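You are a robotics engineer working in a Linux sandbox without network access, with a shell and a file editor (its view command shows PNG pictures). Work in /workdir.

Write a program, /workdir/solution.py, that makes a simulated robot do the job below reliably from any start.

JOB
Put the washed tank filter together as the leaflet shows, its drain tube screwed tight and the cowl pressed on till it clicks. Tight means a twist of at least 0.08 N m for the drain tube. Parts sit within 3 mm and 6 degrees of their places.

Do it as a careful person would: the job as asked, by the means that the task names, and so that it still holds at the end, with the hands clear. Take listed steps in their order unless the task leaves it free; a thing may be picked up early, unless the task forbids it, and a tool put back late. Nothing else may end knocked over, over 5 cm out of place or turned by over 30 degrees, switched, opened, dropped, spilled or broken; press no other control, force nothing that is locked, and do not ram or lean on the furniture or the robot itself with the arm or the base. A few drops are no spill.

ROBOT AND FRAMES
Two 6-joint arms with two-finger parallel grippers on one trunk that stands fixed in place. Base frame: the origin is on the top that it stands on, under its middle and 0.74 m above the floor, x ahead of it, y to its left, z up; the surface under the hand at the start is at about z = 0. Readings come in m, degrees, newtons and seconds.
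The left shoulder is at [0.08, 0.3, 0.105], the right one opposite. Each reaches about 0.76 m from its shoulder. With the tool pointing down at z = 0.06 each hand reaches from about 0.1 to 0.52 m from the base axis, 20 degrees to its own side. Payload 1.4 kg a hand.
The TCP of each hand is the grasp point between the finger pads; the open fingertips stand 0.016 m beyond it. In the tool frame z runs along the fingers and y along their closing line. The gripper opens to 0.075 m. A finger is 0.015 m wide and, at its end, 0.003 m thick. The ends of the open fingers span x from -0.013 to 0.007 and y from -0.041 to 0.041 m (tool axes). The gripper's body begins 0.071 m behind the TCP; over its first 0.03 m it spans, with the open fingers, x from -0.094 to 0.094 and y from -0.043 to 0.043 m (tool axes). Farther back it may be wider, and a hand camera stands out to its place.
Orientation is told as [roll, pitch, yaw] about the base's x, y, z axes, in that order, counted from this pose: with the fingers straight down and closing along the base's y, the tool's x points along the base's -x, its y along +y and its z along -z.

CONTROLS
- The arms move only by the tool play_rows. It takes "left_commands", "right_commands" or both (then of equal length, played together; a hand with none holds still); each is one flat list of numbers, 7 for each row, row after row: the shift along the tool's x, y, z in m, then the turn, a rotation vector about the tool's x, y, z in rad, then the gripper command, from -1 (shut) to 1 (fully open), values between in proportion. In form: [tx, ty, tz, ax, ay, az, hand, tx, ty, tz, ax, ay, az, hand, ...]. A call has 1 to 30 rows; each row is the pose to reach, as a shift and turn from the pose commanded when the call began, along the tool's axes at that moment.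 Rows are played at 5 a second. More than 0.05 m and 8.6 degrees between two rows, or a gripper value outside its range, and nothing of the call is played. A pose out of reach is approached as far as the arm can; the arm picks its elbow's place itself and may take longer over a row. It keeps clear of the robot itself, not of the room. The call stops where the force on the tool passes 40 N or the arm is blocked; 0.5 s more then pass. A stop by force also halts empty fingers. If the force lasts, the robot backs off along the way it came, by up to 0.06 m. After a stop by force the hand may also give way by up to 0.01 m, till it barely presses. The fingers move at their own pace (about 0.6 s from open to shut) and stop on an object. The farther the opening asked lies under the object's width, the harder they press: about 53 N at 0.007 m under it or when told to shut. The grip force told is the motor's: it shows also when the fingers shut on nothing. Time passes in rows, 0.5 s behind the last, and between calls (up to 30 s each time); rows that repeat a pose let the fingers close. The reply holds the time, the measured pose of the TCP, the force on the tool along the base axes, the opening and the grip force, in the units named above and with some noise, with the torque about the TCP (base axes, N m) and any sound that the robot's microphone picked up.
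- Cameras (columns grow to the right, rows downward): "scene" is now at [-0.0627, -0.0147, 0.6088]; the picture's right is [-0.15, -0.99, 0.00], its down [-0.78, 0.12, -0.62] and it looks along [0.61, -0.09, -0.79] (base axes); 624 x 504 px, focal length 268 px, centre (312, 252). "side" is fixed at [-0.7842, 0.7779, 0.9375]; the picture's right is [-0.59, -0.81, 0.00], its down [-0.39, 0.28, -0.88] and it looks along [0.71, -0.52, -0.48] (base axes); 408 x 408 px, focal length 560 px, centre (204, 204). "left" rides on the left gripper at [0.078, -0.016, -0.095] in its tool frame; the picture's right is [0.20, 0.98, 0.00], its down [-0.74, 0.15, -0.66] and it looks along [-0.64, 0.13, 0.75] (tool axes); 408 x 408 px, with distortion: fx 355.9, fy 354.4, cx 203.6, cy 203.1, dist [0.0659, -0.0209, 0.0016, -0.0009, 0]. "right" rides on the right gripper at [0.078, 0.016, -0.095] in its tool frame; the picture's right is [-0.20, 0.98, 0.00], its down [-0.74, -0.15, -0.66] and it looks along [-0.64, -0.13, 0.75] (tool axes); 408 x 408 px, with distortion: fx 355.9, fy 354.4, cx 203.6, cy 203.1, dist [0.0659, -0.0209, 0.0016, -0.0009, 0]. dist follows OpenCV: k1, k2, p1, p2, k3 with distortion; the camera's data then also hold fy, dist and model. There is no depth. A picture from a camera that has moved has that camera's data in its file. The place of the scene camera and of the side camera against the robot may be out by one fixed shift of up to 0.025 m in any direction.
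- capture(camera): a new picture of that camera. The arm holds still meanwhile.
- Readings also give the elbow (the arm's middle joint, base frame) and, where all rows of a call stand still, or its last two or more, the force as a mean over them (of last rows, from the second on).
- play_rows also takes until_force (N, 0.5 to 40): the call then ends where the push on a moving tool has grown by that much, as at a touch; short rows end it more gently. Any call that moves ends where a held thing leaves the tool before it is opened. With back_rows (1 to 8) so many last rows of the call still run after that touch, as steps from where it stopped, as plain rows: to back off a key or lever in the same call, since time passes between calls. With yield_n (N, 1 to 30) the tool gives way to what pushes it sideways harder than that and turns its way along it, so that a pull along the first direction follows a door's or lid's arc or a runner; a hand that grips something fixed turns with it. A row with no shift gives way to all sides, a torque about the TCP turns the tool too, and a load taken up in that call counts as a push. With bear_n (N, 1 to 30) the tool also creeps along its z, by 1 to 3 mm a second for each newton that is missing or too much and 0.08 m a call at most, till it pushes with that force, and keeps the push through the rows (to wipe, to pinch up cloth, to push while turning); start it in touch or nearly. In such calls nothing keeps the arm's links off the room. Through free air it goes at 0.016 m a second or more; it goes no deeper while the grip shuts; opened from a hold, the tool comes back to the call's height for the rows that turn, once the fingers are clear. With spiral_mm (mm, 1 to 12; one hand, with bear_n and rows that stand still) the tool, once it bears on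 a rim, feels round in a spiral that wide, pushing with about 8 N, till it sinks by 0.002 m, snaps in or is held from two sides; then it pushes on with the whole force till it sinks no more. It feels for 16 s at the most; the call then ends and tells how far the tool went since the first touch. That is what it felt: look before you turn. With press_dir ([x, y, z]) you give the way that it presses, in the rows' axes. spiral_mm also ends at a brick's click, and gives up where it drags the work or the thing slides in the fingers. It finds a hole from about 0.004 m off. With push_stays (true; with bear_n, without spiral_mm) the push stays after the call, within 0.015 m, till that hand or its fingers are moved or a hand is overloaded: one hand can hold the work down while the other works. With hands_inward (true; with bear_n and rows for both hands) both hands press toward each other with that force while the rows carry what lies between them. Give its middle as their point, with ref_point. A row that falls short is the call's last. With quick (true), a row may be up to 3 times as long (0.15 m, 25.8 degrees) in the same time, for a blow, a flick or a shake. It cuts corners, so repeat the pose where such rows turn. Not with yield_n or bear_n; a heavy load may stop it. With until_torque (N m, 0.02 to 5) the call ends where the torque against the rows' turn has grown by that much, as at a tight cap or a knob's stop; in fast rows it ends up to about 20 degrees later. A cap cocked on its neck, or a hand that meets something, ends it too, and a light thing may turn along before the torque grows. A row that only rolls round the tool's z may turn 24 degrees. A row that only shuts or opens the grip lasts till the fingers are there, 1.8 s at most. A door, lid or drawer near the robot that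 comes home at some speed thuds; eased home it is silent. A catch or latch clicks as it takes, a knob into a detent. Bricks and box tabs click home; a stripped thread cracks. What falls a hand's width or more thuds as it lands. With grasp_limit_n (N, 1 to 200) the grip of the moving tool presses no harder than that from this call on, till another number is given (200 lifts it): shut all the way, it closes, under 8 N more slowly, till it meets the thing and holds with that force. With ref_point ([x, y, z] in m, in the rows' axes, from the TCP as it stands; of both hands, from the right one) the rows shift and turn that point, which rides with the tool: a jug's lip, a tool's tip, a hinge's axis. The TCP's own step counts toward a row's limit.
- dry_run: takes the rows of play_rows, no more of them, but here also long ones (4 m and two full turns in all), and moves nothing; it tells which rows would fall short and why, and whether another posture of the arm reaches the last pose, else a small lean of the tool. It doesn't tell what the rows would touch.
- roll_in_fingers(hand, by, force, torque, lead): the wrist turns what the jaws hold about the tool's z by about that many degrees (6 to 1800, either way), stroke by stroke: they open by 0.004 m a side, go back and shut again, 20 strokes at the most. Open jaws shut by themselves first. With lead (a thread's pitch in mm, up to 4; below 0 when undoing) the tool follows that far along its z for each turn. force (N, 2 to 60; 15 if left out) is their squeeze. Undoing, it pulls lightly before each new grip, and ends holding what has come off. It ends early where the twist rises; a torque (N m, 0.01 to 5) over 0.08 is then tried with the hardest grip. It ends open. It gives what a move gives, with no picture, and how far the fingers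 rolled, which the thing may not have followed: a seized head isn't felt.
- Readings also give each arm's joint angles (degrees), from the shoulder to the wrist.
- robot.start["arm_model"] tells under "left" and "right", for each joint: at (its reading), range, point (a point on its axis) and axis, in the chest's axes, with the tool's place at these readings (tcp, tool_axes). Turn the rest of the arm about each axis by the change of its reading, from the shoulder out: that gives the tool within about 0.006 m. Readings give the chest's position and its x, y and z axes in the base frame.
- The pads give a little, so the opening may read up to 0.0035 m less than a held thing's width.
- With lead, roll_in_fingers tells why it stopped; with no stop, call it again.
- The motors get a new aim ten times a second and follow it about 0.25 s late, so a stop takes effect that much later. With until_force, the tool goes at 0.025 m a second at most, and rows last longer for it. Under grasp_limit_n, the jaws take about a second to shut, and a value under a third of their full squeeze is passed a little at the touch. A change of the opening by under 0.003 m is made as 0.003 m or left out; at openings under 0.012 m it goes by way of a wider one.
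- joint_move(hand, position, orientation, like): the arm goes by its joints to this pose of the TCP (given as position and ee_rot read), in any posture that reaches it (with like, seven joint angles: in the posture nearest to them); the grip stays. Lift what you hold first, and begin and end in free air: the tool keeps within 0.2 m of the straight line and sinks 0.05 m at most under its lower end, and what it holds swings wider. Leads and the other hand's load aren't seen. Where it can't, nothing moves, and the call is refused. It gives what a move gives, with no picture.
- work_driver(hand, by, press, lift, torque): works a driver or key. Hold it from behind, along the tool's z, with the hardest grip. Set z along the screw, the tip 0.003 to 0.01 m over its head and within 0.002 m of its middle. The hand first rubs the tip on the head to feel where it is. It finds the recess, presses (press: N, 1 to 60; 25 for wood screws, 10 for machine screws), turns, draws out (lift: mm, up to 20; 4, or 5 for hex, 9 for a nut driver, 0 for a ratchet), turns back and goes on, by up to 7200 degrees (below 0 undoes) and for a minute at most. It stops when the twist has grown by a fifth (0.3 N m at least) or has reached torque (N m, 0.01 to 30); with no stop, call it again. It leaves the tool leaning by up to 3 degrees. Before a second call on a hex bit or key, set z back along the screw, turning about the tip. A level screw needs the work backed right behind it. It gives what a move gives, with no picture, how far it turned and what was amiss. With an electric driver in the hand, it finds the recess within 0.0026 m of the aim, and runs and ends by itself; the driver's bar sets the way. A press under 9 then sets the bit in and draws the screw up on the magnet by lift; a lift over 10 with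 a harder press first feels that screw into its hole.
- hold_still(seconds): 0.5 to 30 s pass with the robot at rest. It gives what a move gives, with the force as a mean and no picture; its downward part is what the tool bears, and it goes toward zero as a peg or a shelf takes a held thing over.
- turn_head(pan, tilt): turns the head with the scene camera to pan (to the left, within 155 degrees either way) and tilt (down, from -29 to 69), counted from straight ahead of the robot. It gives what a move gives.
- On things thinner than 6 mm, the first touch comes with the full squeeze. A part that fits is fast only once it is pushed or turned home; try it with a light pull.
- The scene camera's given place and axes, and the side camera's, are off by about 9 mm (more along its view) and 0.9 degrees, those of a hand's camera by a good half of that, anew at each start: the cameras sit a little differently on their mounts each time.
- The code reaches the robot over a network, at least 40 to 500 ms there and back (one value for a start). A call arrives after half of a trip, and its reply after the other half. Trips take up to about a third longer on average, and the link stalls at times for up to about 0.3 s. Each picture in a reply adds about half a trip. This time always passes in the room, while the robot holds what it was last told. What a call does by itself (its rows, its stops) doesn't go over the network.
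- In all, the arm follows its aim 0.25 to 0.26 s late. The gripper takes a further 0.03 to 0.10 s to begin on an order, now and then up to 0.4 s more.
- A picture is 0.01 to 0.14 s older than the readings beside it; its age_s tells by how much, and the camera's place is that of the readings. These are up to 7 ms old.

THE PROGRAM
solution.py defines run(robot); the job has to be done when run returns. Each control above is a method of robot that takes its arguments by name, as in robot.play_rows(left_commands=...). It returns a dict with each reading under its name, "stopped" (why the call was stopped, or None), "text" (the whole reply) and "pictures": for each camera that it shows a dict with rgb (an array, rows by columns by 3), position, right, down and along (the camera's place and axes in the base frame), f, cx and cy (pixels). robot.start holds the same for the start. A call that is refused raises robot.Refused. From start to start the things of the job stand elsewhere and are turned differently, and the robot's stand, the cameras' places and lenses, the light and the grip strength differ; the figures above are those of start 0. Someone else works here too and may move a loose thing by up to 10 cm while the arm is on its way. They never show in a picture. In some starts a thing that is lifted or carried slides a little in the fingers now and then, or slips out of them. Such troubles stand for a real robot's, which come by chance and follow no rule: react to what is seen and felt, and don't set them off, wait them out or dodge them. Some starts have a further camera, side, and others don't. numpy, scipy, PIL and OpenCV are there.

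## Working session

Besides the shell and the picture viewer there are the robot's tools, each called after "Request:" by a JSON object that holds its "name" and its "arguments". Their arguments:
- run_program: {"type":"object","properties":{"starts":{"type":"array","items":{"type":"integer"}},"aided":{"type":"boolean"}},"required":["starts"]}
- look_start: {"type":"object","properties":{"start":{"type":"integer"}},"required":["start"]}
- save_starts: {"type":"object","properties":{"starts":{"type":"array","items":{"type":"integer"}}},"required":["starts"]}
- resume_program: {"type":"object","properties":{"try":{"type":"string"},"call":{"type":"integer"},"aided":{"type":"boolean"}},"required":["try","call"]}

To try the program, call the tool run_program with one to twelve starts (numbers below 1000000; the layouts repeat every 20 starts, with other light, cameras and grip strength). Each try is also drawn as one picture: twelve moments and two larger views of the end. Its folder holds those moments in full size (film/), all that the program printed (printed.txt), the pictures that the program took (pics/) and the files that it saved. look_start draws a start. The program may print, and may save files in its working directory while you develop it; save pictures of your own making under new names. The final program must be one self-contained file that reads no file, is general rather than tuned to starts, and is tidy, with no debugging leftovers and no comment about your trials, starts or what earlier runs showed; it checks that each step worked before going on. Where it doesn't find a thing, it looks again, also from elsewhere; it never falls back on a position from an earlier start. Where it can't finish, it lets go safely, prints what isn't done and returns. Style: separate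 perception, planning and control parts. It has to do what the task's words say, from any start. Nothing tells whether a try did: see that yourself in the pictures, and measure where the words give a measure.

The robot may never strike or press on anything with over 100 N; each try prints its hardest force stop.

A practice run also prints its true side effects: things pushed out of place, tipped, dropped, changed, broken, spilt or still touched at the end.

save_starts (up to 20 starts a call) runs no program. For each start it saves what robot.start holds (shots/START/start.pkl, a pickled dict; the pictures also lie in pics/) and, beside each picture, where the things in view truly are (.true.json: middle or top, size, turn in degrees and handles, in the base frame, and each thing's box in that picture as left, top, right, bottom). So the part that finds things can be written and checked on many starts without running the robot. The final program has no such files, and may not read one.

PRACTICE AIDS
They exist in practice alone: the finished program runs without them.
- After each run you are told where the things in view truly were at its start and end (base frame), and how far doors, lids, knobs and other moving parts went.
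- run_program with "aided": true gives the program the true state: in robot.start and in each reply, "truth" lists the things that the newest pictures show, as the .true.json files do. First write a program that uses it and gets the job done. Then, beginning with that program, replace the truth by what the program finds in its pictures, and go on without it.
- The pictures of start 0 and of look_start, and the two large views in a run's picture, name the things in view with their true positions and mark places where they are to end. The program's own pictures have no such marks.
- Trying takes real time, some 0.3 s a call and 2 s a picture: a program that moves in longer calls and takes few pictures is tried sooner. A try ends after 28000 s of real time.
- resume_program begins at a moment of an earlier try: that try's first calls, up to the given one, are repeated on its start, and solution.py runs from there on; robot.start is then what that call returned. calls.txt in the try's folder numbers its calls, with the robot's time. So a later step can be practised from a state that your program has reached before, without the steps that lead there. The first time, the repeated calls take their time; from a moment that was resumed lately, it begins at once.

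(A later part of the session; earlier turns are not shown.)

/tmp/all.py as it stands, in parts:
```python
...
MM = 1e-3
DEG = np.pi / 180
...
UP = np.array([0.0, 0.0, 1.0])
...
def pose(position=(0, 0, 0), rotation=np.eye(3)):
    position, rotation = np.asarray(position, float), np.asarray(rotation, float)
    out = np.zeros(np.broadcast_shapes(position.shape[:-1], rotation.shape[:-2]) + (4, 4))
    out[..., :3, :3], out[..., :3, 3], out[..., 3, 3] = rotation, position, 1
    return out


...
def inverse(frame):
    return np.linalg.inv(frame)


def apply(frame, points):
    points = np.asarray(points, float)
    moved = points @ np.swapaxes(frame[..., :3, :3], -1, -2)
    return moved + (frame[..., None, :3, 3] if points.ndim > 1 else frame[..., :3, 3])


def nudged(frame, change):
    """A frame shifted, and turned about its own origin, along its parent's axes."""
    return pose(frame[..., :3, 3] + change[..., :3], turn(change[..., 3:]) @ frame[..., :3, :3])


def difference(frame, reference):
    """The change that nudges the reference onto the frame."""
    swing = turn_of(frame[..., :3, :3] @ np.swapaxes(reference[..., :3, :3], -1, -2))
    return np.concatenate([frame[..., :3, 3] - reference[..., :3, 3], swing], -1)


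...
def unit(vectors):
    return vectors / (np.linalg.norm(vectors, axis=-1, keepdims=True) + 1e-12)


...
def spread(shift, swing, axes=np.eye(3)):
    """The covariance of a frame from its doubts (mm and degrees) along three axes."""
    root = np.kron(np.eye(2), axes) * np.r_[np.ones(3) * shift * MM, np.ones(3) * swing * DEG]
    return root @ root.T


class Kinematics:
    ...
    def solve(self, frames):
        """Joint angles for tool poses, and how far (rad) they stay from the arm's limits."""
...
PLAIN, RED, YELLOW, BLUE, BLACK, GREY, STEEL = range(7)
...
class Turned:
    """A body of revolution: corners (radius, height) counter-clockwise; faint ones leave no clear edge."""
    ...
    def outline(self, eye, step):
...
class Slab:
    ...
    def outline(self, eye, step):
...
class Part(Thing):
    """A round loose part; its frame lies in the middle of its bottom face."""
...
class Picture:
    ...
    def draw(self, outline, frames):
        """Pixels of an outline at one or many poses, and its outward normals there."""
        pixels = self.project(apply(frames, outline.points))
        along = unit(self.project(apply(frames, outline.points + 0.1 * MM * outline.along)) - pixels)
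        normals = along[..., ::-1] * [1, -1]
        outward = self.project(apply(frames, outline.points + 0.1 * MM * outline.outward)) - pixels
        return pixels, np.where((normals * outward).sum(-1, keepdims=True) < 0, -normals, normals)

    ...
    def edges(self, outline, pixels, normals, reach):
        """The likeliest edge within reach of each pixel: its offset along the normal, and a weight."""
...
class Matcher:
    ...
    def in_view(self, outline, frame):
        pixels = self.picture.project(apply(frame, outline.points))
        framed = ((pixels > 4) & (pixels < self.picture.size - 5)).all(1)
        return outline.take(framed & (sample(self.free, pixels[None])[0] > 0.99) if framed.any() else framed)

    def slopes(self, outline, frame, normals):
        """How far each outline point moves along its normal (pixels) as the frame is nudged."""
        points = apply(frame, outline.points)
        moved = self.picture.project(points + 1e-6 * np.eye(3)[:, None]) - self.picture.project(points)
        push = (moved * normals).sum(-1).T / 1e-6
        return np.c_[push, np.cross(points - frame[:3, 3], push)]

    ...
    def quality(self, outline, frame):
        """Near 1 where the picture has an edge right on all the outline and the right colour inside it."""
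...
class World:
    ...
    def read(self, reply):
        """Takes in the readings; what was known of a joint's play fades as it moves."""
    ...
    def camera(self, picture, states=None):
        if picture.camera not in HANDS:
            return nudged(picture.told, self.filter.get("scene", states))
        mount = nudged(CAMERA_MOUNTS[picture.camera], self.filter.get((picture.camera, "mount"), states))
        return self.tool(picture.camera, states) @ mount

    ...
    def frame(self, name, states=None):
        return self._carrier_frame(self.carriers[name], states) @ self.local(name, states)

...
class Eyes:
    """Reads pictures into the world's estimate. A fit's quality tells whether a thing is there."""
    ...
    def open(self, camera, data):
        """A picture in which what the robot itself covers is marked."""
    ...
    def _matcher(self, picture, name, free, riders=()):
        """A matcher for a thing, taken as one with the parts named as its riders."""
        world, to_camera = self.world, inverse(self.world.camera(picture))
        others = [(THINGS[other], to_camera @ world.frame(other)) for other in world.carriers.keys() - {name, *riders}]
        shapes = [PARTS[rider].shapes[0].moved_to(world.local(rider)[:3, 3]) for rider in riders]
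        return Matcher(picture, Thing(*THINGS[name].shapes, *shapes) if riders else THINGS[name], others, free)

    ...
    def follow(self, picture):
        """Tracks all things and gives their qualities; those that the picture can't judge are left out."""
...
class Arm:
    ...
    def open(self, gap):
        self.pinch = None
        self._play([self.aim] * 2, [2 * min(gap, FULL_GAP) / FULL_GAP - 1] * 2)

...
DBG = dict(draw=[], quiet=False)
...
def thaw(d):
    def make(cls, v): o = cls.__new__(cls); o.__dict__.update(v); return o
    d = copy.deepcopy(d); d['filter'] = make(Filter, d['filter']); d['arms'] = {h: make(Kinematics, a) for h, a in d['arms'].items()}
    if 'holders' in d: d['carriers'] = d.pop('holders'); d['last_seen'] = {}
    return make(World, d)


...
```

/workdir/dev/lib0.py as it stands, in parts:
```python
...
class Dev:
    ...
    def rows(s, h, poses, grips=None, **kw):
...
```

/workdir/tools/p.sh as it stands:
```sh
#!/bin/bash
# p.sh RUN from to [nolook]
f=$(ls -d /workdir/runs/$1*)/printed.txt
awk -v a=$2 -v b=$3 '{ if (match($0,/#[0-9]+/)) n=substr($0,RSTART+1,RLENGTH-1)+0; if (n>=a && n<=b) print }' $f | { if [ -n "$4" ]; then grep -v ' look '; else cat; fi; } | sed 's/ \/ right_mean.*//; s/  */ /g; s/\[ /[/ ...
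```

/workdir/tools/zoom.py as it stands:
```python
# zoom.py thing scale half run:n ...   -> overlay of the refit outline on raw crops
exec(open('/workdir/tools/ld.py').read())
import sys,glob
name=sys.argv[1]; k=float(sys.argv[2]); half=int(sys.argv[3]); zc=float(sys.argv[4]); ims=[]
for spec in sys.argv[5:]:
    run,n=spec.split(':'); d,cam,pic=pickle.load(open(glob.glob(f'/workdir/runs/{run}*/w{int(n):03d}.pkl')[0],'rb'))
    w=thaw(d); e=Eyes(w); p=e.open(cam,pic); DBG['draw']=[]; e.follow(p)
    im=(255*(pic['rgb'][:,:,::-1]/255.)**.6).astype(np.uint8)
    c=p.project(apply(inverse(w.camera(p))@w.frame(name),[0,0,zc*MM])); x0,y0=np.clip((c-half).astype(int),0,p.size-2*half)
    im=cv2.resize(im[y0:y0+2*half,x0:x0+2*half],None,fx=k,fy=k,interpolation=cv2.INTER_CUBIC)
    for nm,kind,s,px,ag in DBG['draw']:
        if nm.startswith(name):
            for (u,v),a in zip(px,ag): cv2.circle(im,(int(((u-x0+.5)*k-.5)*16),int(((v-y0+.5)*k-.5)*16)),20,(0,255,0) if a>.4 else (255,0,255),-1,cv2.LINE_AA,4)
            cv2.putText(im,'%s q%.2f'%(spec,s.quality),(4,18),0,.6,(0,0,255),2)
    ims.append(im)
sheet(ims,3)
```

```bash
cd /workdir && W=170 tools/p.sh 022 148 162; W=170 tools/p.sh 022 345 470 | grep -v "basket on\|mesh on" | head -150
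```

```text
 #148 left open(1) at [330.6 140.34 111.05] F [-0.9, 1.0, -1.9] Tz -0.02 gap 74.1 0.1
 #149 left move(1) at [313.74 150.39 161.79] miss [0.65 -0.27 -0.36 -0.19 -0.29 -0.01] F [-0.5, 0.1, -0.9] Tz -0.04 gap 74.1 0.1
 #150 look left corr [-0.13 -0.98 0.12]: basket q0.83 n225 s1 | board q0.73 n74 s4 | sump q0.54 n91 s2 | mesh q0.62 n81 s1 | tube q0.84 n37 s2
 basket on sump [1. 0.89 51.2] axis [0.21 0.18] 
 mesh on sump [-0.14 0.96 20.97] axis [0.56 -0.37] 
== #150 fit tube (274s)
 #151 look scene corr None: board q0.87 n115 s0 | basket q0.83 n52 s0 | sump q0.50 n138 s0 | tube q0.63 n80 s3 | cowl q0.87 n46 s0 | mesh q0.58 n45 s0
GRASP tube upright left cost 2.0 tilt 32 h 101 q [-44. 22. 82. 43. 1. 2.] home 0.2s
 #152 left open(1) at [313.95 149.29 162.5] F [0.1, -0.2, -1.4] Tz -0.03 gap 47.2 0.0
 #153 left travel(1) at [372.5 0.21 169.19] miss [-0.13 0.26 0.81 0.13 -0.11 0.01] F [-6.4, 5.5, -4.5] Tz 0.06 gap 47.2 0.2
 #154 look left corr [0.3 0.08 -0.16]: board q0.90 n56 s0 | tube q0.72 n147 s1
 #155 left move(1) at [386.78 -16.4 135.82] miss [-1.45 -0.39 1.92 0.14 0.06 -0.23] F [3.2, -4.4, 1.5] Tz 0.1 gap 47.2 0.1
 #156 look left corr [0.48 -0.03 0.05]: board q0.81 n83 s0 | tube q0.71 n178 s0
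 #157 left move(1) at [393.14 -20.7 121.62] miss [-0.33 0.62 -0.5 0.11 0.12 0.33] F [-2.5, 2.9, -2.1] Tz -0.04 gap 47.2 0.1
 #157 left settle(0) at [393.14 -20.7 121.62] miss [-0.33 0.62 -0.5 0.11 0.12 0.33] F [-2.5, 2.9, -2.1] Tz -0.04 gap 47.2 0.1
 #158 look left corr [1.05 1.12 0.31]: board q0.82 n106 s9 | tube q0.67 n195 s4 | cowl q0.92 n14 s1
 #159 left grasp(1) at [394.8 -20.78 123.41] F [0.2, -1.0, 1.1] Tz 0.01 gap 29.3 31.4
 #160 look left corr [0.23 0.24 -0.01]: board q0.82 n95 s3 | tube q0.66 n148 s1
 tube on sump [63.47 -164.13 6.29] axis [0.83 0.63] in hand [55.46 -1.71 102.8] axis [-0.54 0.01 -0.84]
 #161 left move(1) at [394.92 -19.69 155.65] miss [-0.12 0.85 -2.75 0.22 0.21 0.06] F [-0.2, 0.2, -0.9] Tz -0.02 gap 29.3 30.6
 #162 look left corr [-0.17 -0.28 0.28]: board q0.98 n43 s1 | tube q0.66 n150 s2
 tube on sump [63.19 -163.58 39.81] axis [0.06 1.46] in hand [54.43 -1.68 102.24] axis [-0.52 0.01 -0.86]
== #162 put tube (292s)
 #346 left press(2) at [324.79 139.63 137.32] miss [-0.41 0.87 0.12 0.12 -0.02 0.4] F [3.7, 0.0, 3.1] Tz -0.08 gap 28.9 30.7
 #347 look left corr [0.26 -0.1 -0.2]: basket q0.73 n213 s1 | board q0.80 n90 s2 | tube q0.37 n92 s1 | mesh q0.65 n91 s5 | sump q0.40 n62 s1
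 tube on sump [-0.05 1.35 20.39] axis [-0.02 -0.18] in hand [48.37 -0.5 105.78] axis [-0.48 0. -0.88]
 #348 left open(1) at [325.51 139.18 137.22] F [1.5, -0.2, 0.4] Tz -0.03 gap 45.6 0.0
 #349 left move(1) at [304.28 152.98 186.5] miss [1.17 -0.34 1.08 -0.26 -0.39 -0.17] F [-0.7, 0.5, -1.7] Tz -0.02 gap 45.6 0.1
 #350 look left corr [0.4 -0.21 0.01]: basket q0.79 n170 s1 | board q0.79 n85 s2 | tube q0.67 n117 s1 | mesh q0.63 n56 s3 | sump q0.33 n18 s0
 tube on sump [-1.51 1.84 20.46] axis [1.03 -0.5] 
== #350 screw_tube (719s)
STROKES left tilt 12 angle 112 q [-31. 8. 92. 68. 0. 1.]
 #351 left open(1) at [304.5 152.48 186.52] F [1.3, 1.1, -0.3] Tz -0.02 gap 74.9 0.1
 #352 left travel(1) at [318.58 129.04 191.87] miss [-0.59 0.87 1.07 -0.21 -0.18 0.09] F [-0.5, -1.1, -0.2] Tz 0.04 gap 74.9 0.2
 #353 look left corr [1.49 -1.96 0.31]: basket q0.84 n156 s5 | tube!(0.47) q0.70 n117 s2 | sump!(0.23) q0.60 n75 s0 | mesh!(0.56) q0.73 n70 s5
 tube on sump [-0.66 -2.55 20.5] axis [1.07 1.15] 
 #354 left move(1) at [328.97 130.57 150.07] miss [0.27 0.28 -0.61 0.2 0.29 -0.08] F [-0.9, 1.7, -1.7] Tz 0.01 gap 74.9 0.1
 #355 look left corr [1.77 -0.65 0.98]: basket q0.85 n186 s6 | tube q0.75 n129 s1 | sump!(0.28) q0.65 n123 s0 | mesh q0.66 n90 s3
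 tube on sump [-1.27 -2.76 20.56] axis [1.11 1.29] 
 #356 left move(1) at [330.56 131.57 135.64] miss [-2.03 0.95 -1.35 0.29 0.42 0.03] F [-2.1, 2.1, -2.2] Tz 0.01 gap 74.9 0.0
 #357 left swing(1) -> True at [333.66 129.59 136.97] F [4.7, -1.6, 1.9] Tz -0.07 gap 74.9 0.1
 #359 left settle(2) at [332.41 130.26 136.35] miss [-0.18 -0.37 -0.64 -0.06 -0.14 0.15] F [-0.6, 0.9, -1.5] Tz -0.01 gap 74.9 0.0
 #360 left grasp(1) at [331.34 132.34 137.28] F [-1.2, 1.4, 0.0] Tz 0.02 gap 29.3 11.8
 #361 left swing(1) -> True at [333.67 134.88 136.5] F [6.4, -1.7, 4.8] Tz -0.05 gap 29.3 11.5
 #362 left open(1) at [333.85 134.86 136.3] F [0.4, -0.4, 0.9] Tz -0.05 gap 47.2 0.1
 #363 look left corr [0.2 2.41 0.23]: basket q0.79 n197 s5 | board q0.90 n60 s24 | sump q0.71 n169 s7 | tube!(0.35) q0.50 n134 s2 | mesh q0.55 n116 s3 | cowl q0.82 n18 s0
 tube on sump [-0.05 2.2 19.81] axis [0.18 -0.48] 
 #364 left swing(1) -> True at [331.58 132.93 137.29] F [-1.4, 0.1, -0.7] Tz -0.03 gap 47.2 0.0
 #364 left settle(0) at [331.58 132.93 137.29] miss [0.43 -0.32 0.58 -0.04 0.1 -0.4] F [-1.4, 0.1, -0.7] Tz -0.03 gap 47.2 0.0
 #365 left grasp(1) at [330.67 134.1 137.36] F [-0.5, 0.0, 0.5] Tz 0.0 gap 29.3 9.1
 #366 left swing(1) -> True at [333.83 138.57 136.34] F [0.8, -0.7, 2.8] Tz 0.07 gap 29.3 10.1
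 #367 left open(1) at [332.51 138.53 133.5] F [-1.1, 0.4, 0.1] Tz 0.06 gap 47.2 0.0
 #368 look left corr [0.2 0.42 -0.01]: basket q0.84 n189 s1 | board q0.92 n54 s1 | sump q0.73 n189 s2 | tube q0.52 n136 s1 | mesh!(0.55) q0.68 n110 s3 | cowl q0.87 n19 s0
 tube on sump [0.01 2.53 19.12] axis [0.1 -0.59] 
 #369 left swing(1) -> True at [331.5 132.79 136.17] F [2.4, -3.1, 1.7] Tz 0.0 gap 47.2 0.1
 #370 left settle(1) at [330.92 133.33 136.88] miss [-0.15 -0.16 0.12 0.07 -0.11 0.06] F [-3.7, 4.7, -2.6] Tz -0.08 gap 47.2 0.0
 #371 left grasp(1) at [330.76 134.16 136.88] F [-1.3, 1.0, 0.6] Tz -0.02 gap 29.3 14.2
 #372 left swing(1) -> True at [334.22 138.7 135.98] F [0.3, -1.1, 2.9] Tz 0.01 gap 29.3 14.0
 #373 left open(1) at [332.57 139.64 134.17] F [0.2, -0.4, 0.3] Tz 0.05 gap 47.2 0.2
 #374 look left corr [-0.34 -0.41 0.21]: basket q0.82 n191 s1 | board q0.92 n52 s1 | sump q0.72 n181 s1 | tube q0.48 n134 s1 | mesh q0.67 n110 s0 | cowl q0.86 n17 s0
 tube on sump [-0.06 2.7 18.08] axis [0.24 -0.9] 
 #375 left swing(1) -> True at [330.23 133.39 136.44] F [-1.0, 1.2, -0.5] Tz -0.09 gap 47.2 0.0
 #377 left settle(2) at [330.9 133.62 136.63] miss [-0.07 0.06 -0.16 -0.08 0.1 -0.14] F [-2.3, 1.0, -1.8] Tz 0.04 gap 47.2 0.0
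 #378 left grasp(1) at [330.31 134.14 137.42] F [0.9, -1.8, 1.3] Tz 0.01 gap 29.3 13.6
 #379 left swing(1) -> True at [333.45 137.88 136.62] F [0.5, -1.0, 2.3] Tz 0.05 gap 29.3 13.6
 #380 left open(1) at [332.33 138.14 135.41] F [0.5, 0.9, 0.7] Tz 0.05 gap 47.2 0.1
 #381 look left corr [0.78 1.09 0.18]: basket q0.81 n168 s1 | board q0.90 n64 s1 | sump q0.72 n169 s1 | tube q0.54 n133 s0 | mesh q0.66 n103 s0 | cowl q0.84 n20 s0
 tube on sump [-0.14 2.76 17.77] axis [0.25 -0.86] 
 #382 left swing(1) -> True at [331.69 133.57 137.17] F [0.2, 0.4, -0.4] Tz -0.06 gap 47.2 0.1
 #382 left settle(0) at [331.69 133.57 137.17] miss [0.71 -0.04 0.34 -0.12 -0.05 -0.26] F [0.2, 0.4, -0.4] Tz -0.06 gap 47.2 0.1
 #383 left grasp(1) at [330.76 134.73 136.96] F [-1.2, 0.5, -0.3] Tz -0.01 gap 29.3 13.0
 #384 left swing(1) -> True at [333.72 138.66 136.24] F [1.4, -0.6, 1.8] Tz 0.05 gap 29.3 12.8
 #385 left open(1) at [332.44 138.2 135.87] F [-0.6, 0.1, 0.6] Tz 0.03 gap 47.2 0.0
 #386 look left corr [-0.09 0.18 -0.12]: basket q0.82 n192 s0 | board q0.97 n62 s1 | sump q0.73 n167 s0 | tube q0.50 n133 s0 | mesh q0.66 n105 s0 | cowl q0.85 n24 s0
 tube on sump [-0.15 2.79 17.18] axis [0.24 -0.84] 
 #387 left swing(1) -> True at [330.6 133.99 136.39] F [-0.7, 0.8, -0.4] Tz -0.03 gap 47.2 0.0
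 #387 left settle(0) at [330.6 133.99 136.39] miss [-0.34 0.32 -0.46 -0.06 -0.08 0.21] F [-0.7, 0.8, -0.4] Tz -0.03 gap 47.2 0.0
 #388 left grasp(1) at [329.63 134.07 136.77] F [-1.7, 0.2, -0.1] Tz -0.03 gap 29.3 12.9
 #389 left swing(1) -> True at [333.86 140.32 136.48] F [5.4, -2.9, 4.5] Tz 0.03 gap 29.3 13.3
 #390 left open(1) at [333.95 140.52 136.47] F [-0.6, -0.1, 0.1] Tz 0.01 gap 47.2 0.0
 #391 look left corr [-0.3 -0.48 0.08]: basket q0.82 n189 s0 | board q0.93 n70 s0 | sump q0.73 n183 s0 | tube q0.43 n131 s0 | mesh q0.69 n108 s0 | cowl q0.86 n21 s0
 tube on sump [-0.15 2.81 16.65] axis [0.28 -0.84] 
 #392 left swing(1) -> True at [332.03 133.35 137.5] F [5.4, -4.8, 3.2] Tz 0.02 gap 47.2 0.0
 #395 left settle(3) at [330.29 134.04 136.85] miss [-0.63 0.33 -0.02 0.23 0.06 -0.26] F [-2.9, 2.1, -2.3] Tz 0.03 gap 47.2 0.1
 #396 left grasp(1) at [330.08 134.53 136.84] F [-1.5, 0.3, 0.2] Tz -0.02 gap 29.3 12.9
 #397 left swing(1) -> True at [333.74 139.41 136.] F [-2.5, -0.4, 1.8] Tz 0.09 gap 29.3 12.3
 #398 left open(1) at [332.48 137.86 136.05] F [0.5, -0.4, 1.0] Tz 0.04 gap 47.2 0.1
 #399 look left corr [0.25 0.34 -0.08]: basket q0.84 n190 s0 | board q0.94 n66 s1 | sump q0.73 n165 s0 | tube q0.46 n131 s0 | mesh q0.71 n103 s0 | cowl q0.83 n22 s0
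 tube on sump [-0.19 2.81 16.09] axis [0.28 -0.77] 
 #400 left swing(1) -> True at [330.69 131.98 138.61] F [-1.7, 2.0, -1.0] Tz -0.05 gap 47.2 0.0
 #402 left settle(2) at [330.89 133.82 137.52] miss [0.01 0.09 0.63 -0.04 -0.27 -0.15] F [0.1, -0.2, 0.4] Tz -0.01 gap 47.2 0.1
 #403 left grasp(1) at [330.02 134.8 137.22] F [-1.7, 0.8, 0.0] Tz 0.02 gap 29.3 15.1
 #404 left swing(1) -> True at [333.86 140.12 136.68] F [-3.1, 1.7, 0.9] Tz 0.06 gap 29.3 14.6
 #405 left open(1) at [333.86 140.12 136.58] F [-1.7, -0.1, 0.1] Tz 0.01 gap 47.2 0.1
 #406 look left corr [-0.14 0.13 0.31]: basket q0.79 n159 s1 | board q0.92 n71 s0 | sump q0.73 n174 s0 | tube q0.45 n129 s0 | mesh q0.69 n104 s0 | cowl q0.87 n20 s0
 tube on sump [-0.18 2.81 15.41] axis [0.32 -0.82] 
 #407 left swing(1) -> True at [331.86 134.66 135.88] F [6.2, -4.5, 3.0] Tz 0.0 gap 47.2 0.1
 #410 left settle(3) at [330.9 133.21 138.02] miss [0.03 -0.52 1.12 -0.21 -0.09 -0.08] F [0.0, -1.0, -0.2] Tz -0.03 gap 47.2 0.1
 #411 left grasp(1) at [329.78 134.5 137.91] F [2.8, -1.0, 2.1] Tz -0.02 gap 29.3 13.1
 #412 left swing(1) -> True at [333.49 139.39 137.35] F [3.2, -1.5, 3.2] Tz 0.03 gap 29.3 13.4
 #413 left open(1) at [333.08 139.77 135.84] F [1.7, -0.2, 1.9] Tz 0.02 gap 47.2 0.1
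 #414 look left corr [0.04 0.22 -0.2]: basket q0.83 n187 s0 | board q0.94 n64 s0 | sump q0.72 n189 s0 | tube q0.45 n130 s0 | mesh q0.66 n109 s0 | cowl q0.86 n22 s0
 tube on sump [-0.18 2.8 14.83] axis [0.31 -0.78] 
 #415 left swing(1) -> True at [331.23 134.87 137.82] F [4.2, -1.6, 1.8] Tz -0.03 gap 47.2 0.0
 #418 left settle(3) at [330.85 133.35 137.49] miss [-0.01 -0.43 0.57 0.11 -0.04 -0.04] F [4.7, -3.0, 2.2] Tz -0.06 gap 47.2 0.0
 #419 left grasp(1) at [330.27 135.22 137.57] F [-1.7, 1.4, 0.5] Tz -0.01 gap 29.3 13.4
 #420 play_rows {'until_torque': 0.15} -> STOP stopped in row 13 (left hand): the torque grew by the amount asked; the commanded pose is now the measured one | HEARD None
 #420 left swing(1) -> False at [332.35 139.06 136.97] F [-0.1, 1.0, -0.7] Tz -0.16 gap 29.3 13.1
 #421 left open(1) at [331.77 138.43 136.78] F [-0.9, -0.3, 0.2] Tz -0.03 gap 47.2 0.1
 #422 look left corr [-0.23 -0.32 0.35]: basket q0.87 n193 s0 | sump q0.58 n152 s2 | board q0.81 n50 s1 | tube q0.66 n129 s3 | mesh q0.52 n111 s2 | cowl q0.85 n56 s0
 tube on sump [-0.68 2.38 14.48] axis [0.42 -0.64] 
== #422 nip (977s)
 #423 left swing(1) -> True at [330.29 135. 137.35] F [1.7, -0.8, 1.2] Tz -0.06 gap 47.2 0.1
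 #424 left swing(1) -> True at [331.03 135.11 137.] F [-1.5, 1.5, -0.3] Tz 0.01 gap 47.2 0.1
 #425 left swing(1) -> True at [330.55 137.52 135.21] F [2.3, -1.4, 2.0] Tz -0.02 gap 47.2 0.0
 #428 left settle(3) at [330.14 135.82 137.23] miss [-0.62 0.23 0.33 0.22 0.22 0.09] F [1.8, -1.6, 1.7] Tz 0.0 gap 47.2 0.0
 #429 left grasp(1) at [331.12 136.45 137.19] F [1.4, 0.0, 0.9] Tz -0.01 gap 29.3 13.0
 #430 left swing(1) -> True at [332.23 137.14 136.81] F [2.3, -1.7, 2.8] Tz 0.24 gap 29.3 12.8
 #431 left open(1) at [332.01 137.73 135.67] F [0.2, 1.4, 1.0] Tz 0.08 gap 47.2 0.1
 #432 look left corr [-0.05 0.04 0.15]: basket q0.83 n185 s0 | sump q0.59 n154 s1 | board q0.83 n57 s1 | tube q0.65 n129 s3 | mesh!(0.48) q0.58 n112 s1
 tube on sump [-1.12 1.95 14.8] axis [0.52 -0.45] 
== #432 nip -> 0.22999999999999998
 #433 left move(1) at [324.82 145.64 189.09] miss [0.76 -0.01 -0.59 -0.03 0.07 -0.21] F [0.2, 0.8, 0.3] Tz -0.04 gap 47.2 0.0
== #433 fit cowl (995s)
 #434 look scene corr None: board q0.88 n127 s0 | basket q0.85 n81 s0 | sump q0.48 n137 s0 | mesh q0.64 n50 s0 | cowl q0.87 n46 s0 | tube q0.60 n26 s1
GRASP cowl upright left cost 2.2 tilt 25 h 6 q [-55. 33. 85. 37. -0. -0.] home 0.3s
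 #435 left open(1) at [324.6 144.95 189.01] F [-1.6, 0.8, -1.8] Tz -0.01 gap 51.1 0.0
 #437 left travel(2) at [318.51 -64.44 80.34] miss [0.06 -1.65 1.44 0.12 0.19 0.14] F [-2.1, 2.7, -0.6] Tz 0.04 gap 51.1 0.1
 #438 look left corr [-1.66 0.31 -1.08]: board q0.85 n167 s1 | cowl q0.74 n114 s2
 #439 left move(1) at [328.59 -76.74 41.12] miss [0.16 0.17 -0.58 0.04 -0.22 -0.14] F [1.8, -2.4, 0.4] Tz -0.01 gap 51.1 0.0
 #440 look left corr [0.44 0.98 -0.29]: board q0.85 n145 s2 | cowl q0.69 n134 s5
 #441 left move(1) at [331.44 -81.69 28.09] miss [-0.38 0.06 -0.9 -0.18 0.01 0.] F [-3.1, 2.7, -1.2] Tz 0.05 gap 51.1 0.1
 #441 left settle(0) at [331.44 -81.69 28.09] miss [-0.38 0.06 -0.9 -0.18 0.01 0.] F [-3.1, 2.7, -1.2] Tz 0.05 gap 51.1 0.1
 #442 look left corr [-1.35 -0.25 -0.21]: board q0.88 n131 s9 | cowl q0.68 n145 s9
 #443 left grasp(1) at [330.48 -82.01 29.5] F [0.3, 0.7, -0.2] Tz 0.01 gap 32.8 30.4
 #444 look left corr [0.26 -0.28 0.42]: board q0.89 n131 s2 | cowl q0.86 n96 s2
 cowl on sump [2.23 -223.23 7.19] axis [0.41 -0.08] in hand [2.3 0.04 23.51] axis [-0.43 0.01 -0.9]
 #445 left move(1) at [331.03 -81.85 63.98] miss [0.3 0.43 -0.93 0.04 0.03 -0.01] F [-2.9, 7.2, -2.5] Tz 0.02 gap 32.8 29.9
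 #446 look left corr [-0.04 -0.1 0.11]: board q0.86 n118 s0 | cowl q0.90 n96 s0
 cowl on sump [2.79 -223.37 41.08] axis [0.53 -0.15] in hand [1.91 0.02 24.01] axis [-0.43 0.01 -0.9]
== #446 put cowl (1012s)
 #448 left travel(2) at [324.64 140.45 198.28] miss [-1.31 0.86 0.79 -0.09 0. 0.14] F [-1.5, 0.0, -2.1] Tz 0.0 gap 32.8 29.9
 #449 look scene corr None: board q0.88 n127 s0 | basket q0.85 n82 s0 | sump q0.46 n137 s0 | mesh q0.64 n50 s0 | tube q0.57 n45 s0
 #450 look left corr [-0.21 -1.29 0.24]: basket q0.83 n124 s1 | board q0.80 n82 s1 | tube q0.62 n112 s1 | cowl q0.91 n96 s0 | mesh q0.61 n15 s0
 cowl on sump [-1.1 0.02 175.59] axis [-0.07 0.24] in hand [1.8 0.06 24.11] axis [-0.43 0.01 -0.9]
 tube on sump [-1.1 1.69 14.52] axis [0.52 -0.51] 
== #450 enter cowl (1019s)
 #451 left move(1) at [326.86 140.3 180.94] miss [1.15 0.83 0.47 0.02 -0.18 -0.04] F [1.8, -0.1, 1.2] Tz -0.1 gap 32.8 30.2
 #452 look left corr [0.73 0.88 -0.03]: basket q0.81 n165 s11 | board q0.80 n83 s1 | cowl q0.80 n96 s0 | tube q0.68 n87 s1 | mesh q0.70 n37 s0 | sump q0.62 n14 s0
 cowl on sump [2.16 2.3 157.95] axis [-0.21 -0.06] in hand [1.77 0.07 24.16] axis [-0.43 0.01 -0.9]
 tube on sump [-1.15 1.64 14.5] axis [0.54 -0.48] 
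 #456 left settle(4) at [325.79 139.26 178.1] miss [0.11 -0.16 0.12 0.04 -0.06 0.11] F [-0.6, 0.5, -1.3] Tz 0.04 gap 32.8 30.3
 #457 look left corr [-0.52 -0.85 -0.03]: basket q0.83 n178 s5 | board q0.81 n85 s0 | cowl q0.87 n96 s0 | tube q0.69 n76 s0 | mesh q0.63 n51 s2 | sump q0.55 n16 s0
 cowl on sump [-0.21 -0.56 155.07] axis [-0.02 0.03] in hand [1.74 0.07 24.2] axis [-0.43 0.01 -0.9]
 tube on sump [-1.24 1.65 14.48] axis [0.59 -0.48] 
 #459 left settle(2) at [325.85 139.24 178.37] miss [0.19 -0.21 0.41 -0.11 0.04 0.3] F [-0.9, 0.6, -1.8] Tz 0.01 gap 32.8 30.1
 #460 left move(1) at [326.96 138.65 167.33] miss [1.3 -0.8 0.87 -0.16 -0.39 -0.11] F [-0.4, 0.2, 0.1] Tz 0.0 gap 32.8 30.3
 #461 look left corr [0.3 0.24 0.01]: basket q0.84 n186 s1 | board q0.77 n87 s0 | cowl q0.73 n96 s0 | tube!(0.69) q0.83 n70 s0 | mesh q0.68 n61 s1 | sump q0.51 n20 s0
 cowl on sump [1.8 -0.03 144.47] axis [-0.45 0.2] in hand [1.92 0.05 24.06] axis [-0.43 0.01 -0.9]
 tube on sump [-3.14 1.75 14.6] axis [1.31 -0.4] 
 #462 left move(1) at [327.39 139.01 165.76] miss [1.99 -0.69 1.25 -0.35 -0.35 0.03] F [-4.0, 1.3, -3.4] Tz 0.08 gap 32.8 30.2
 #463 play_rows {} -> STOP None | HEARD snap
 pressed: tip [-0.1 0.51 145.36] F [-0.93, 0.37, 18.86] [-1.8, 0.0, 18.4] T [-0.12, 0.05, 0.02] lag [-0.03 3.63 4.56 4.25 0.38 0.07]
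 pressed: tip [0.7 -0.4 148.29] F None [-1.8, 2.7, -1.1] T [-0.11, -0.01, -0.03] lag [0.07 0.45 0.04 0.31 0.01 0.08]
 #464 left press(2) at [327.54 137.81 163.63] miss [2.13 -1.89 -0.88 -0.28 -0.25 0.17] F [-1.8, 2.7, -1.1] Tz -0.03 gap 32.8 30.0
 #465 look left corr [0.25 0.57 -0.25]: basket q0.81 n190 s0 | board q0.79 n87 s1 | cowl q0.84 n85 s0 | tube q0.75 n64 s0 | mesh q0.66 n64 s1 | sump q0.48 n23 s0
 cowl on sump [2.37 -0.54 140.48] axis [0.43 -0.18] in hand [1.86 0.08 24.1] axis [-0.44 0.01 -0.9]
 tube on sump [-2.93 1.68 14.73] axis [1.14 -0.32] 
 #466 left open(1) at [327.85 138.64 163.19] F [-1.8, 1.6, -0.4] Tz -0.06 gap 49.9 0.0
 #467 left move(1) at [308.87 150.49 212.59] miss [1.38 -0.47 -0.18 -0.22 -0.19 0.03] F [0.7, 1.1, -0.2] Tz -0.04 gap 49.9 0.0
 #468 look left corr [0.08 -0.19 -0.18]: basket q0.83 n134 s0 | board q0.81 n80 s1 | cowl q0.89 n111 s0 | tube q0.70 n46 s1 | mesh q0.70 n27 s0
 cowl on sump [2.08 -0.29 140.32] axis [0.12 0.23] 
 tube on sump [-2.79 1.62 14.75] axis [1.12 -0.3] 
```

```bash
cd /workdir && cat tools/fitprofile.py; python3 tools/zoom.py tube 3 100 110 022:153 022:155 022:158 022:162 022:203 022:209
```

```text
exec(open('/workdir/tools/ld.py').read())
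import sys,glob
def fit(name, corners, tint, faint, specs, free):
    data=[]
    for spec in specs:
        run,n=spec.split(':'); d,cam,pic=pickle.load(open(glob.glob(f'/workdir/runs/{run}*/w{int(n):03d}.pkl')[0],'rb'))
        w=thaw(d); e=Eyes(w); p=e.open(cam,pic); e.follow(p)
        m=e._matcher(p,name,p.free); data.append([p,m,inverse(w.camera(p))@w.frame(name)])
    corners=np.array(corners,float)
    for it in range(6):
        shape=Turned(corners,tint,faint); rows=[]; rhs=[]; N=len(free)+6*len(data); qs=[]
        for k,(p,m,f) in enumerate(data):
            m.thing=Part(shape,0); o=m.in_view(m.outline(f,m.others),f); px,nm=p.draw(o,f); off,wt=p.edges(o,px,nm,2.5); qs.append(m.quality(o,f))
            S=m.slopes(o,f,nm); rad=np.hypot(*o.points[:,:2].T); J=np.zeros((len(px),N)); J[:,len(free)+6*k:len(free)+6*k+6]=S
            for j,(idx,ax) in enumerate(free):
                d=np.c_[unit(o.points[:,:2]),0*rad] if ax==0 else np.tile(UP,(len(px),1))
                on=np.zeros(len(px),bool)
                for i in idx: on|=(abs(rad-corners[i,0]*MM)<1e-6)&((abs(o.points[:,2]-corners[i,1]*MM)<1e-6)|((ax==0)&(len(idx)>1)))
                J[:,j]=on*((d@f[:3,:3].T)*S[:,:3]).sum(1)*MM
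            wt=wt/(1+(off/.8)**2); rows.append(J*wt[:,None]); rhs.append(off*wt)
        A=np.vstack(rows); b=np.concatenate(rhs); P=np.diag(np.r_[np.full(len(free),.3),np.tile([1/(1*MM)]*3+[1/(.5*DEG)]*3,len(data))]**2)
        x=np.linalg.solve(A.T@A/.1+P,A.T@b/.1)
        for j,(idx,ax) in enumerate(free):
            for i in idx: corners[i,ax]+=x[j]
        for k in range(len(data)): data[k][2]=nudged(data[k][2],x[len(free)+6*k:len(free)+6*k+6])
        print(np.round(corners,1).tolist(),'q',np.mean(qs).round(3),'rms',np.sqrt((b**2).mean()).round(3))
    print(np.sqrt(np.diag(np.linalg.inv(A.T@A/.1+P)))[:len(free)], np.array(qs))
fit('tube',[(0,0),(9.9,0),(9.9,95),(15,99),(15,127),(10,127),(10,136.5),(8.7,138),(7,138),(0,138)],GREY,(2,5),
    '018:303 018:319 018:321 015:166 015:131 015:133 015:136 015:143 015:145 015:164 016:167 016:176 016:178 016:188 016:190 017:245 017:267'.split(),
    [((1,2),0),((3,4),0),((3,),1),((4,5),1),((5,6),0),((6,),1),((7,),0),((8,),0)])
fit('cowl',[(0,0),(17,0),(17,20.2),(11,26),(0,26)],BLACK,(),'018:303 018:307 018:309 018:312 018:314 018:319 018:342 018:344'.split(),[((1,2),0),((2,),1),((3,),0),((3,4),1)])Traceback (most recent call last):
  File "/workdir/tools/zoom.py", line 6, in <module>
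    run,n=spec.split(':'); d,cam,pic=pickle.load(open(glob.glob(f'/workdir/runs/{run}*/w{int(n):03d}.pkl')[0],'rb'))
                                                      ~~~~~~~~~~~~~~~~~~~~~~~~~~~~~~~~~~~~~~~~~~~~~~~~~~~~^^^
IndexError: list index out of range
```

```bash
cd /workdir && python3 tools/zoom.py tube 3 100 110 022:154 022:156 022:158 022:162 022:353 022:399
```

```text
(no output)
```

View /tmp/s.png

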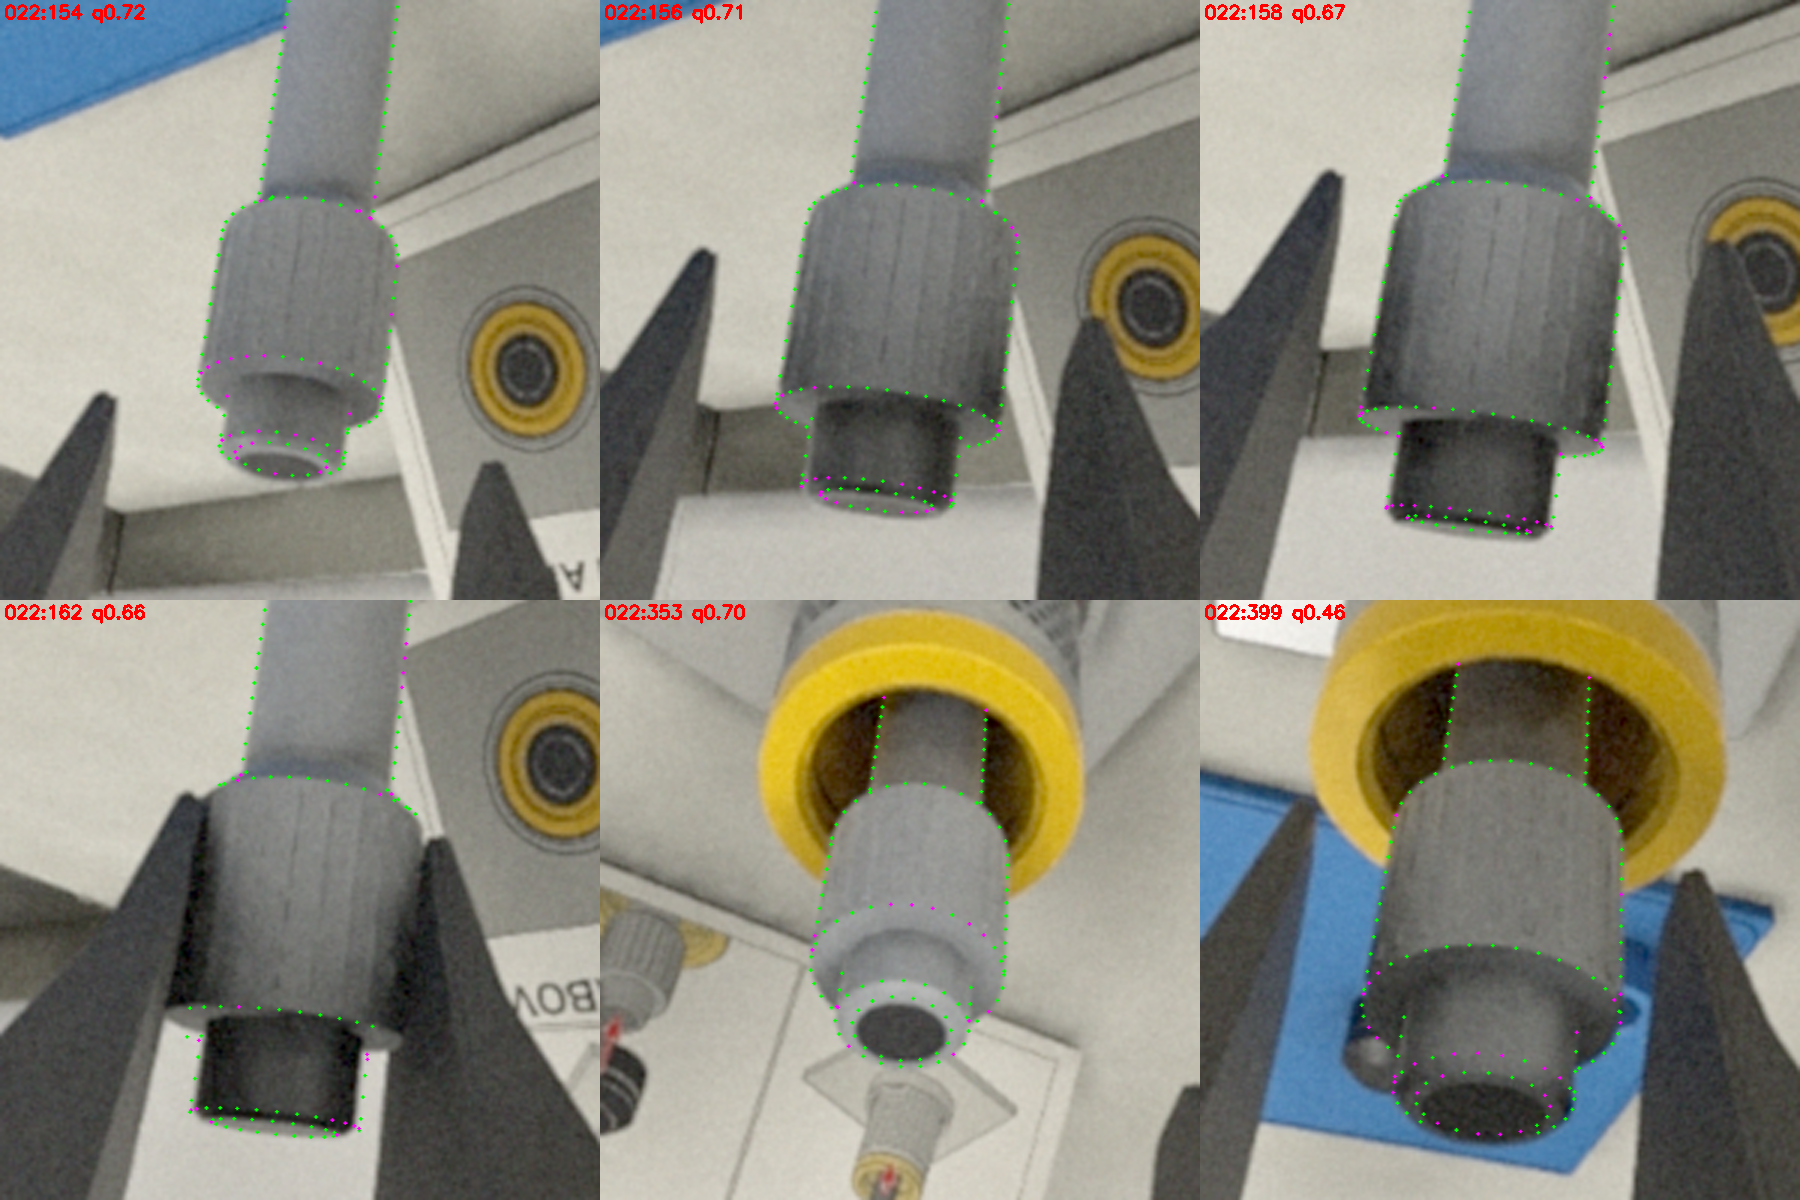

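```bash
cd /workdir && cat > tools/fitprofile2.py <<'E'
exec(open('/workdir/tools/ld.py').read())
import sys,glob
DBG['quiet']=True
def fit(name, corners, tint, faint, specs, free, bloom=True):
    data=[]
    for spec in specs:
        run,n=spec.split(':'); d,cam,pic=pickle.load(open(glob.glob(f'/workdir/runs/{run}*/w{int(n):03d}.pkl')[0],'rb'))
        w=thaw(d); e=Eyes(w); p=e.open(cam,pic); e.follow(p)
        m=e._matcher(p,name,p.free); top=apply(w.frame(name),[0,0,.12]); f=pose(top-[0,0,.12]); tc=inverse(w.camera(p))
        data.append([p,m,tc@f,tc@f,tc[:3,:3]])
    corners=np.array(corners,float)
    for it in range(7):
        shape=Turned(corners,tint,faint); rows=[]; rhs=[]; K=7; N=len(free)+K*len(data); qs=[]; P=np.zeros((N,N)); g=np.zeros(N); P[:len(free),:len(free)]=np.eye(len(free))*.3**2
        for k,(p,m,f,f0,R) in enumerate(data):
            m.thing=Part(shape,0); o=m.in_view(m.outline(f,m.others),f); px,nm=p.draw(o,f); off,wt=p.edges(o,px,nm,3.5 if it<3 else 2.5); qs.append(m.quality(o,f))
            S=m.slopes(o,f,nm); rad=np.hypot(*o.points[:,:2].T); J=np.zeros((len(px),N)); s=slice(len(free)+K*k,len(free)+K*k+6); J[:,s]=S; J[:,s.stop]=o.rim
            P[s,s]=np.linalg.inv(spread(1.5,.25)); P[s.stop,s.stop]=.25**-2; g[s]=P[s,s]@difference(f0,f)
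            for j,(idx,ax) in enumerate(free):
                d=np.c_[unit(o.points[:,:2]),0*rad] if ax==0 else np.tile(UP,(len(px),1))
                on=np.zeros(len(px),bool)
                for i in idx: on|=(abs(rad-corners[i,0]*MM)<1e-6)&((abs(o.points[:,2]-corners[i,1]*MM)<1e-6)|((ax==0)&(len(idx)>1)))
                J[:,j]=on*((d@f[:3,:3].T)*S[:,:3]).sum(1)*MM
            wt=wt/(1+(off/.8)**2); rows.append(J*wt[:,None]); rhs.append(off*wt)
        A=np.vstack(rows); b=np.concatenate(rhs)
        x=np.linalg.solve(A.T@A/.3+P,A.T@b/.3+g)
        for j,(idx,ax) in enumerate(free):
            for i in idx: corners[i,ax]+=x[j]
        for k in range(len(data)): data[k][2]=nudged(data[k][2],x[len(free)+K*k:len(free)+K*k+6])
        if it in(0,6): print(np.round(corners,2).tolist(),'q',np.mean(qs).round(3),'rms',np.sqrt((b**2).mean()).round(3))
    print(np.sqrt(np.diag(np.linalg.inv(A.T@A/.3+P)))[:len(free)], np.array(qs), 'bloom', x[len(free)+6::7])
    print(np.array([np.kron(np.eye(2),d[4].T)@difference(d[2],d[3])*np.r_[[1e3]*3,[1/DEG]*3] for d in data]))
C=[(0, 0), (9.9, 0), (9.9, 95), (15, 99.5), (15, 127), (10, 127), (10, 137.2), (8.5, 138), (7.4, 138), (0, 138)]
F=[((1,2),0),((3,4),0),((3,),1),((5,6),0),((6,),1),((7,8,9),1),((7,),0),((8,),0)]
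fit('tube',C,GREY,(2,5,7),'022:154 022:156 022:158 022:353 022:355 022:363 022:399 022:414 022:422 022:432 022:450'.split(),F)
fit('tube',C,GREY,(2,5,7),'018:303 018:319 018:321 015:131 015:133 015:136 016:176 016:178 016:188 016:190 017:245 017:267'.split(),F)
E
python3 tools/fitprofile2.py
```

```text
[[0.0, 0.0], [9.96, 0.0], [9.96, 95.0], [14.98, 99.42], [14.98, 127.0], [9.94, 127.0], [9.94, 137.32], [8.5, 138.14], [7.41, 138.14], [0.0, 138.14]] q 0.456 rms 0.225
[[0.0, 0.0], [9.94, 0.0], [9.94, 95.0], [14.95, 99.41], [14.95, 127.0], [9.79, 127.0], [9.79, 137.68], [8.5, 138.48], [7.7, 138.48], [0.0, 138.48]] q 0.54 rms 0.264
[0.04 0.04 0.07 0.03 0.05 0.05 3.33 0.06] [0.76 0.71 0.69 0.12 0.27 0.46 0.44 0.43 0.68 0.68 0.7 ] bloom [-0.11 -0.1  -0.17 -0.08  0.04  0.3   0.27  0.27  0.23  0.25  0.14]
[[-0.56 -0.31  0.2  -0.25  0.21  0.  ]
 [-0.5  -0.29  0.06 -0.27  0.11  0.  ]
 [-0.94 -0.14  0.2  -0.18  0.08  0.  ]
 [ 0.01  0.06 -0.99 -0.    0.01 -0.  ]
 [-1.6   0.75  0.34  0.36  0.17 -0.  ]
 [-0.22  0.11 -0.51  0.32  0.13 -0.  ]
 [-0.36  0.15 -0.34  0.26  0.21  0.  ]
 [-0.51  0.1  -0.46  0.32  0.3   0.  ]
 [-0.7   0.07 -0.27  0.13  0.39  0.  ]
 [-0.67 -0.18 -0.35 -0.01  0.42 -0.  ]
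 [-0.75  0.24  0.63 -0.03  0.03  0.  ]]
[[0.0, 0.0], [10.0, 0.0], [10.0, 95.0], [14.99, 99.23], [14.99, 127.0], [9.97, 127.0], [9.97, 137.43], [8.5, 138.14], [7.46, 138.14], [0.0, 138.14]] q 0.548 rms 0.243
[[0.0, 0.0], [10.04, 0.0], [10.04, 95.0], [14.98, 99.07], [14.98, 127.0], [9.91, 127.0], [9.91, 137.74], [8.5, 138.3], [7.62, 138.3], [0.0, 138.3]] q 0.62 rms 0.24
[0.04 0.04 0.08 0.03 0.05 0.06 3.33 0.06] [0.78 0.73 0.76 0.77 0.76 0.77 0.51 0.49 0.46 0.52 0.41 0.49] bloom [ 0.13  0.17  0.17  0.02 -0.06 -0.1   0.12  0.09  0.13  0.11  0.14  0.08]
[[-0.43 -0.07 -0.29  0.02  0.19 -0.  ]
 [-0.22 -0.08 -0.02 -0.04  0.22  0.  ]
 [-0.55  0.04  0.49 -0.01  0.14  0.  ]
 [ 0.16 -0.76 -0.53 -0.21  0.17 -0.  ]
 [-0.24 -0.55 -0.21 -0.14  0.2   0.  ]
 [-0.51 -0.19 -0.1  -0.25  0.26  0.  ]
 [-0.11  0.02 -0.33  0.19  0.11  0.  ]
 [-0.67 -0.22  0.1  -0.19  0.28  0.  ]
 [-0.07 -0.2  -0.5   0.16  0.12  0.  ]
 [-0.49 -0.26  0.18 -0.28  0.3   0.  ]
 [-0.32  0.07 -0.17  0.16  0.15  0.  ]
 [-0.23  0.56  0.11  0.25  0.12  0.  ]]
```

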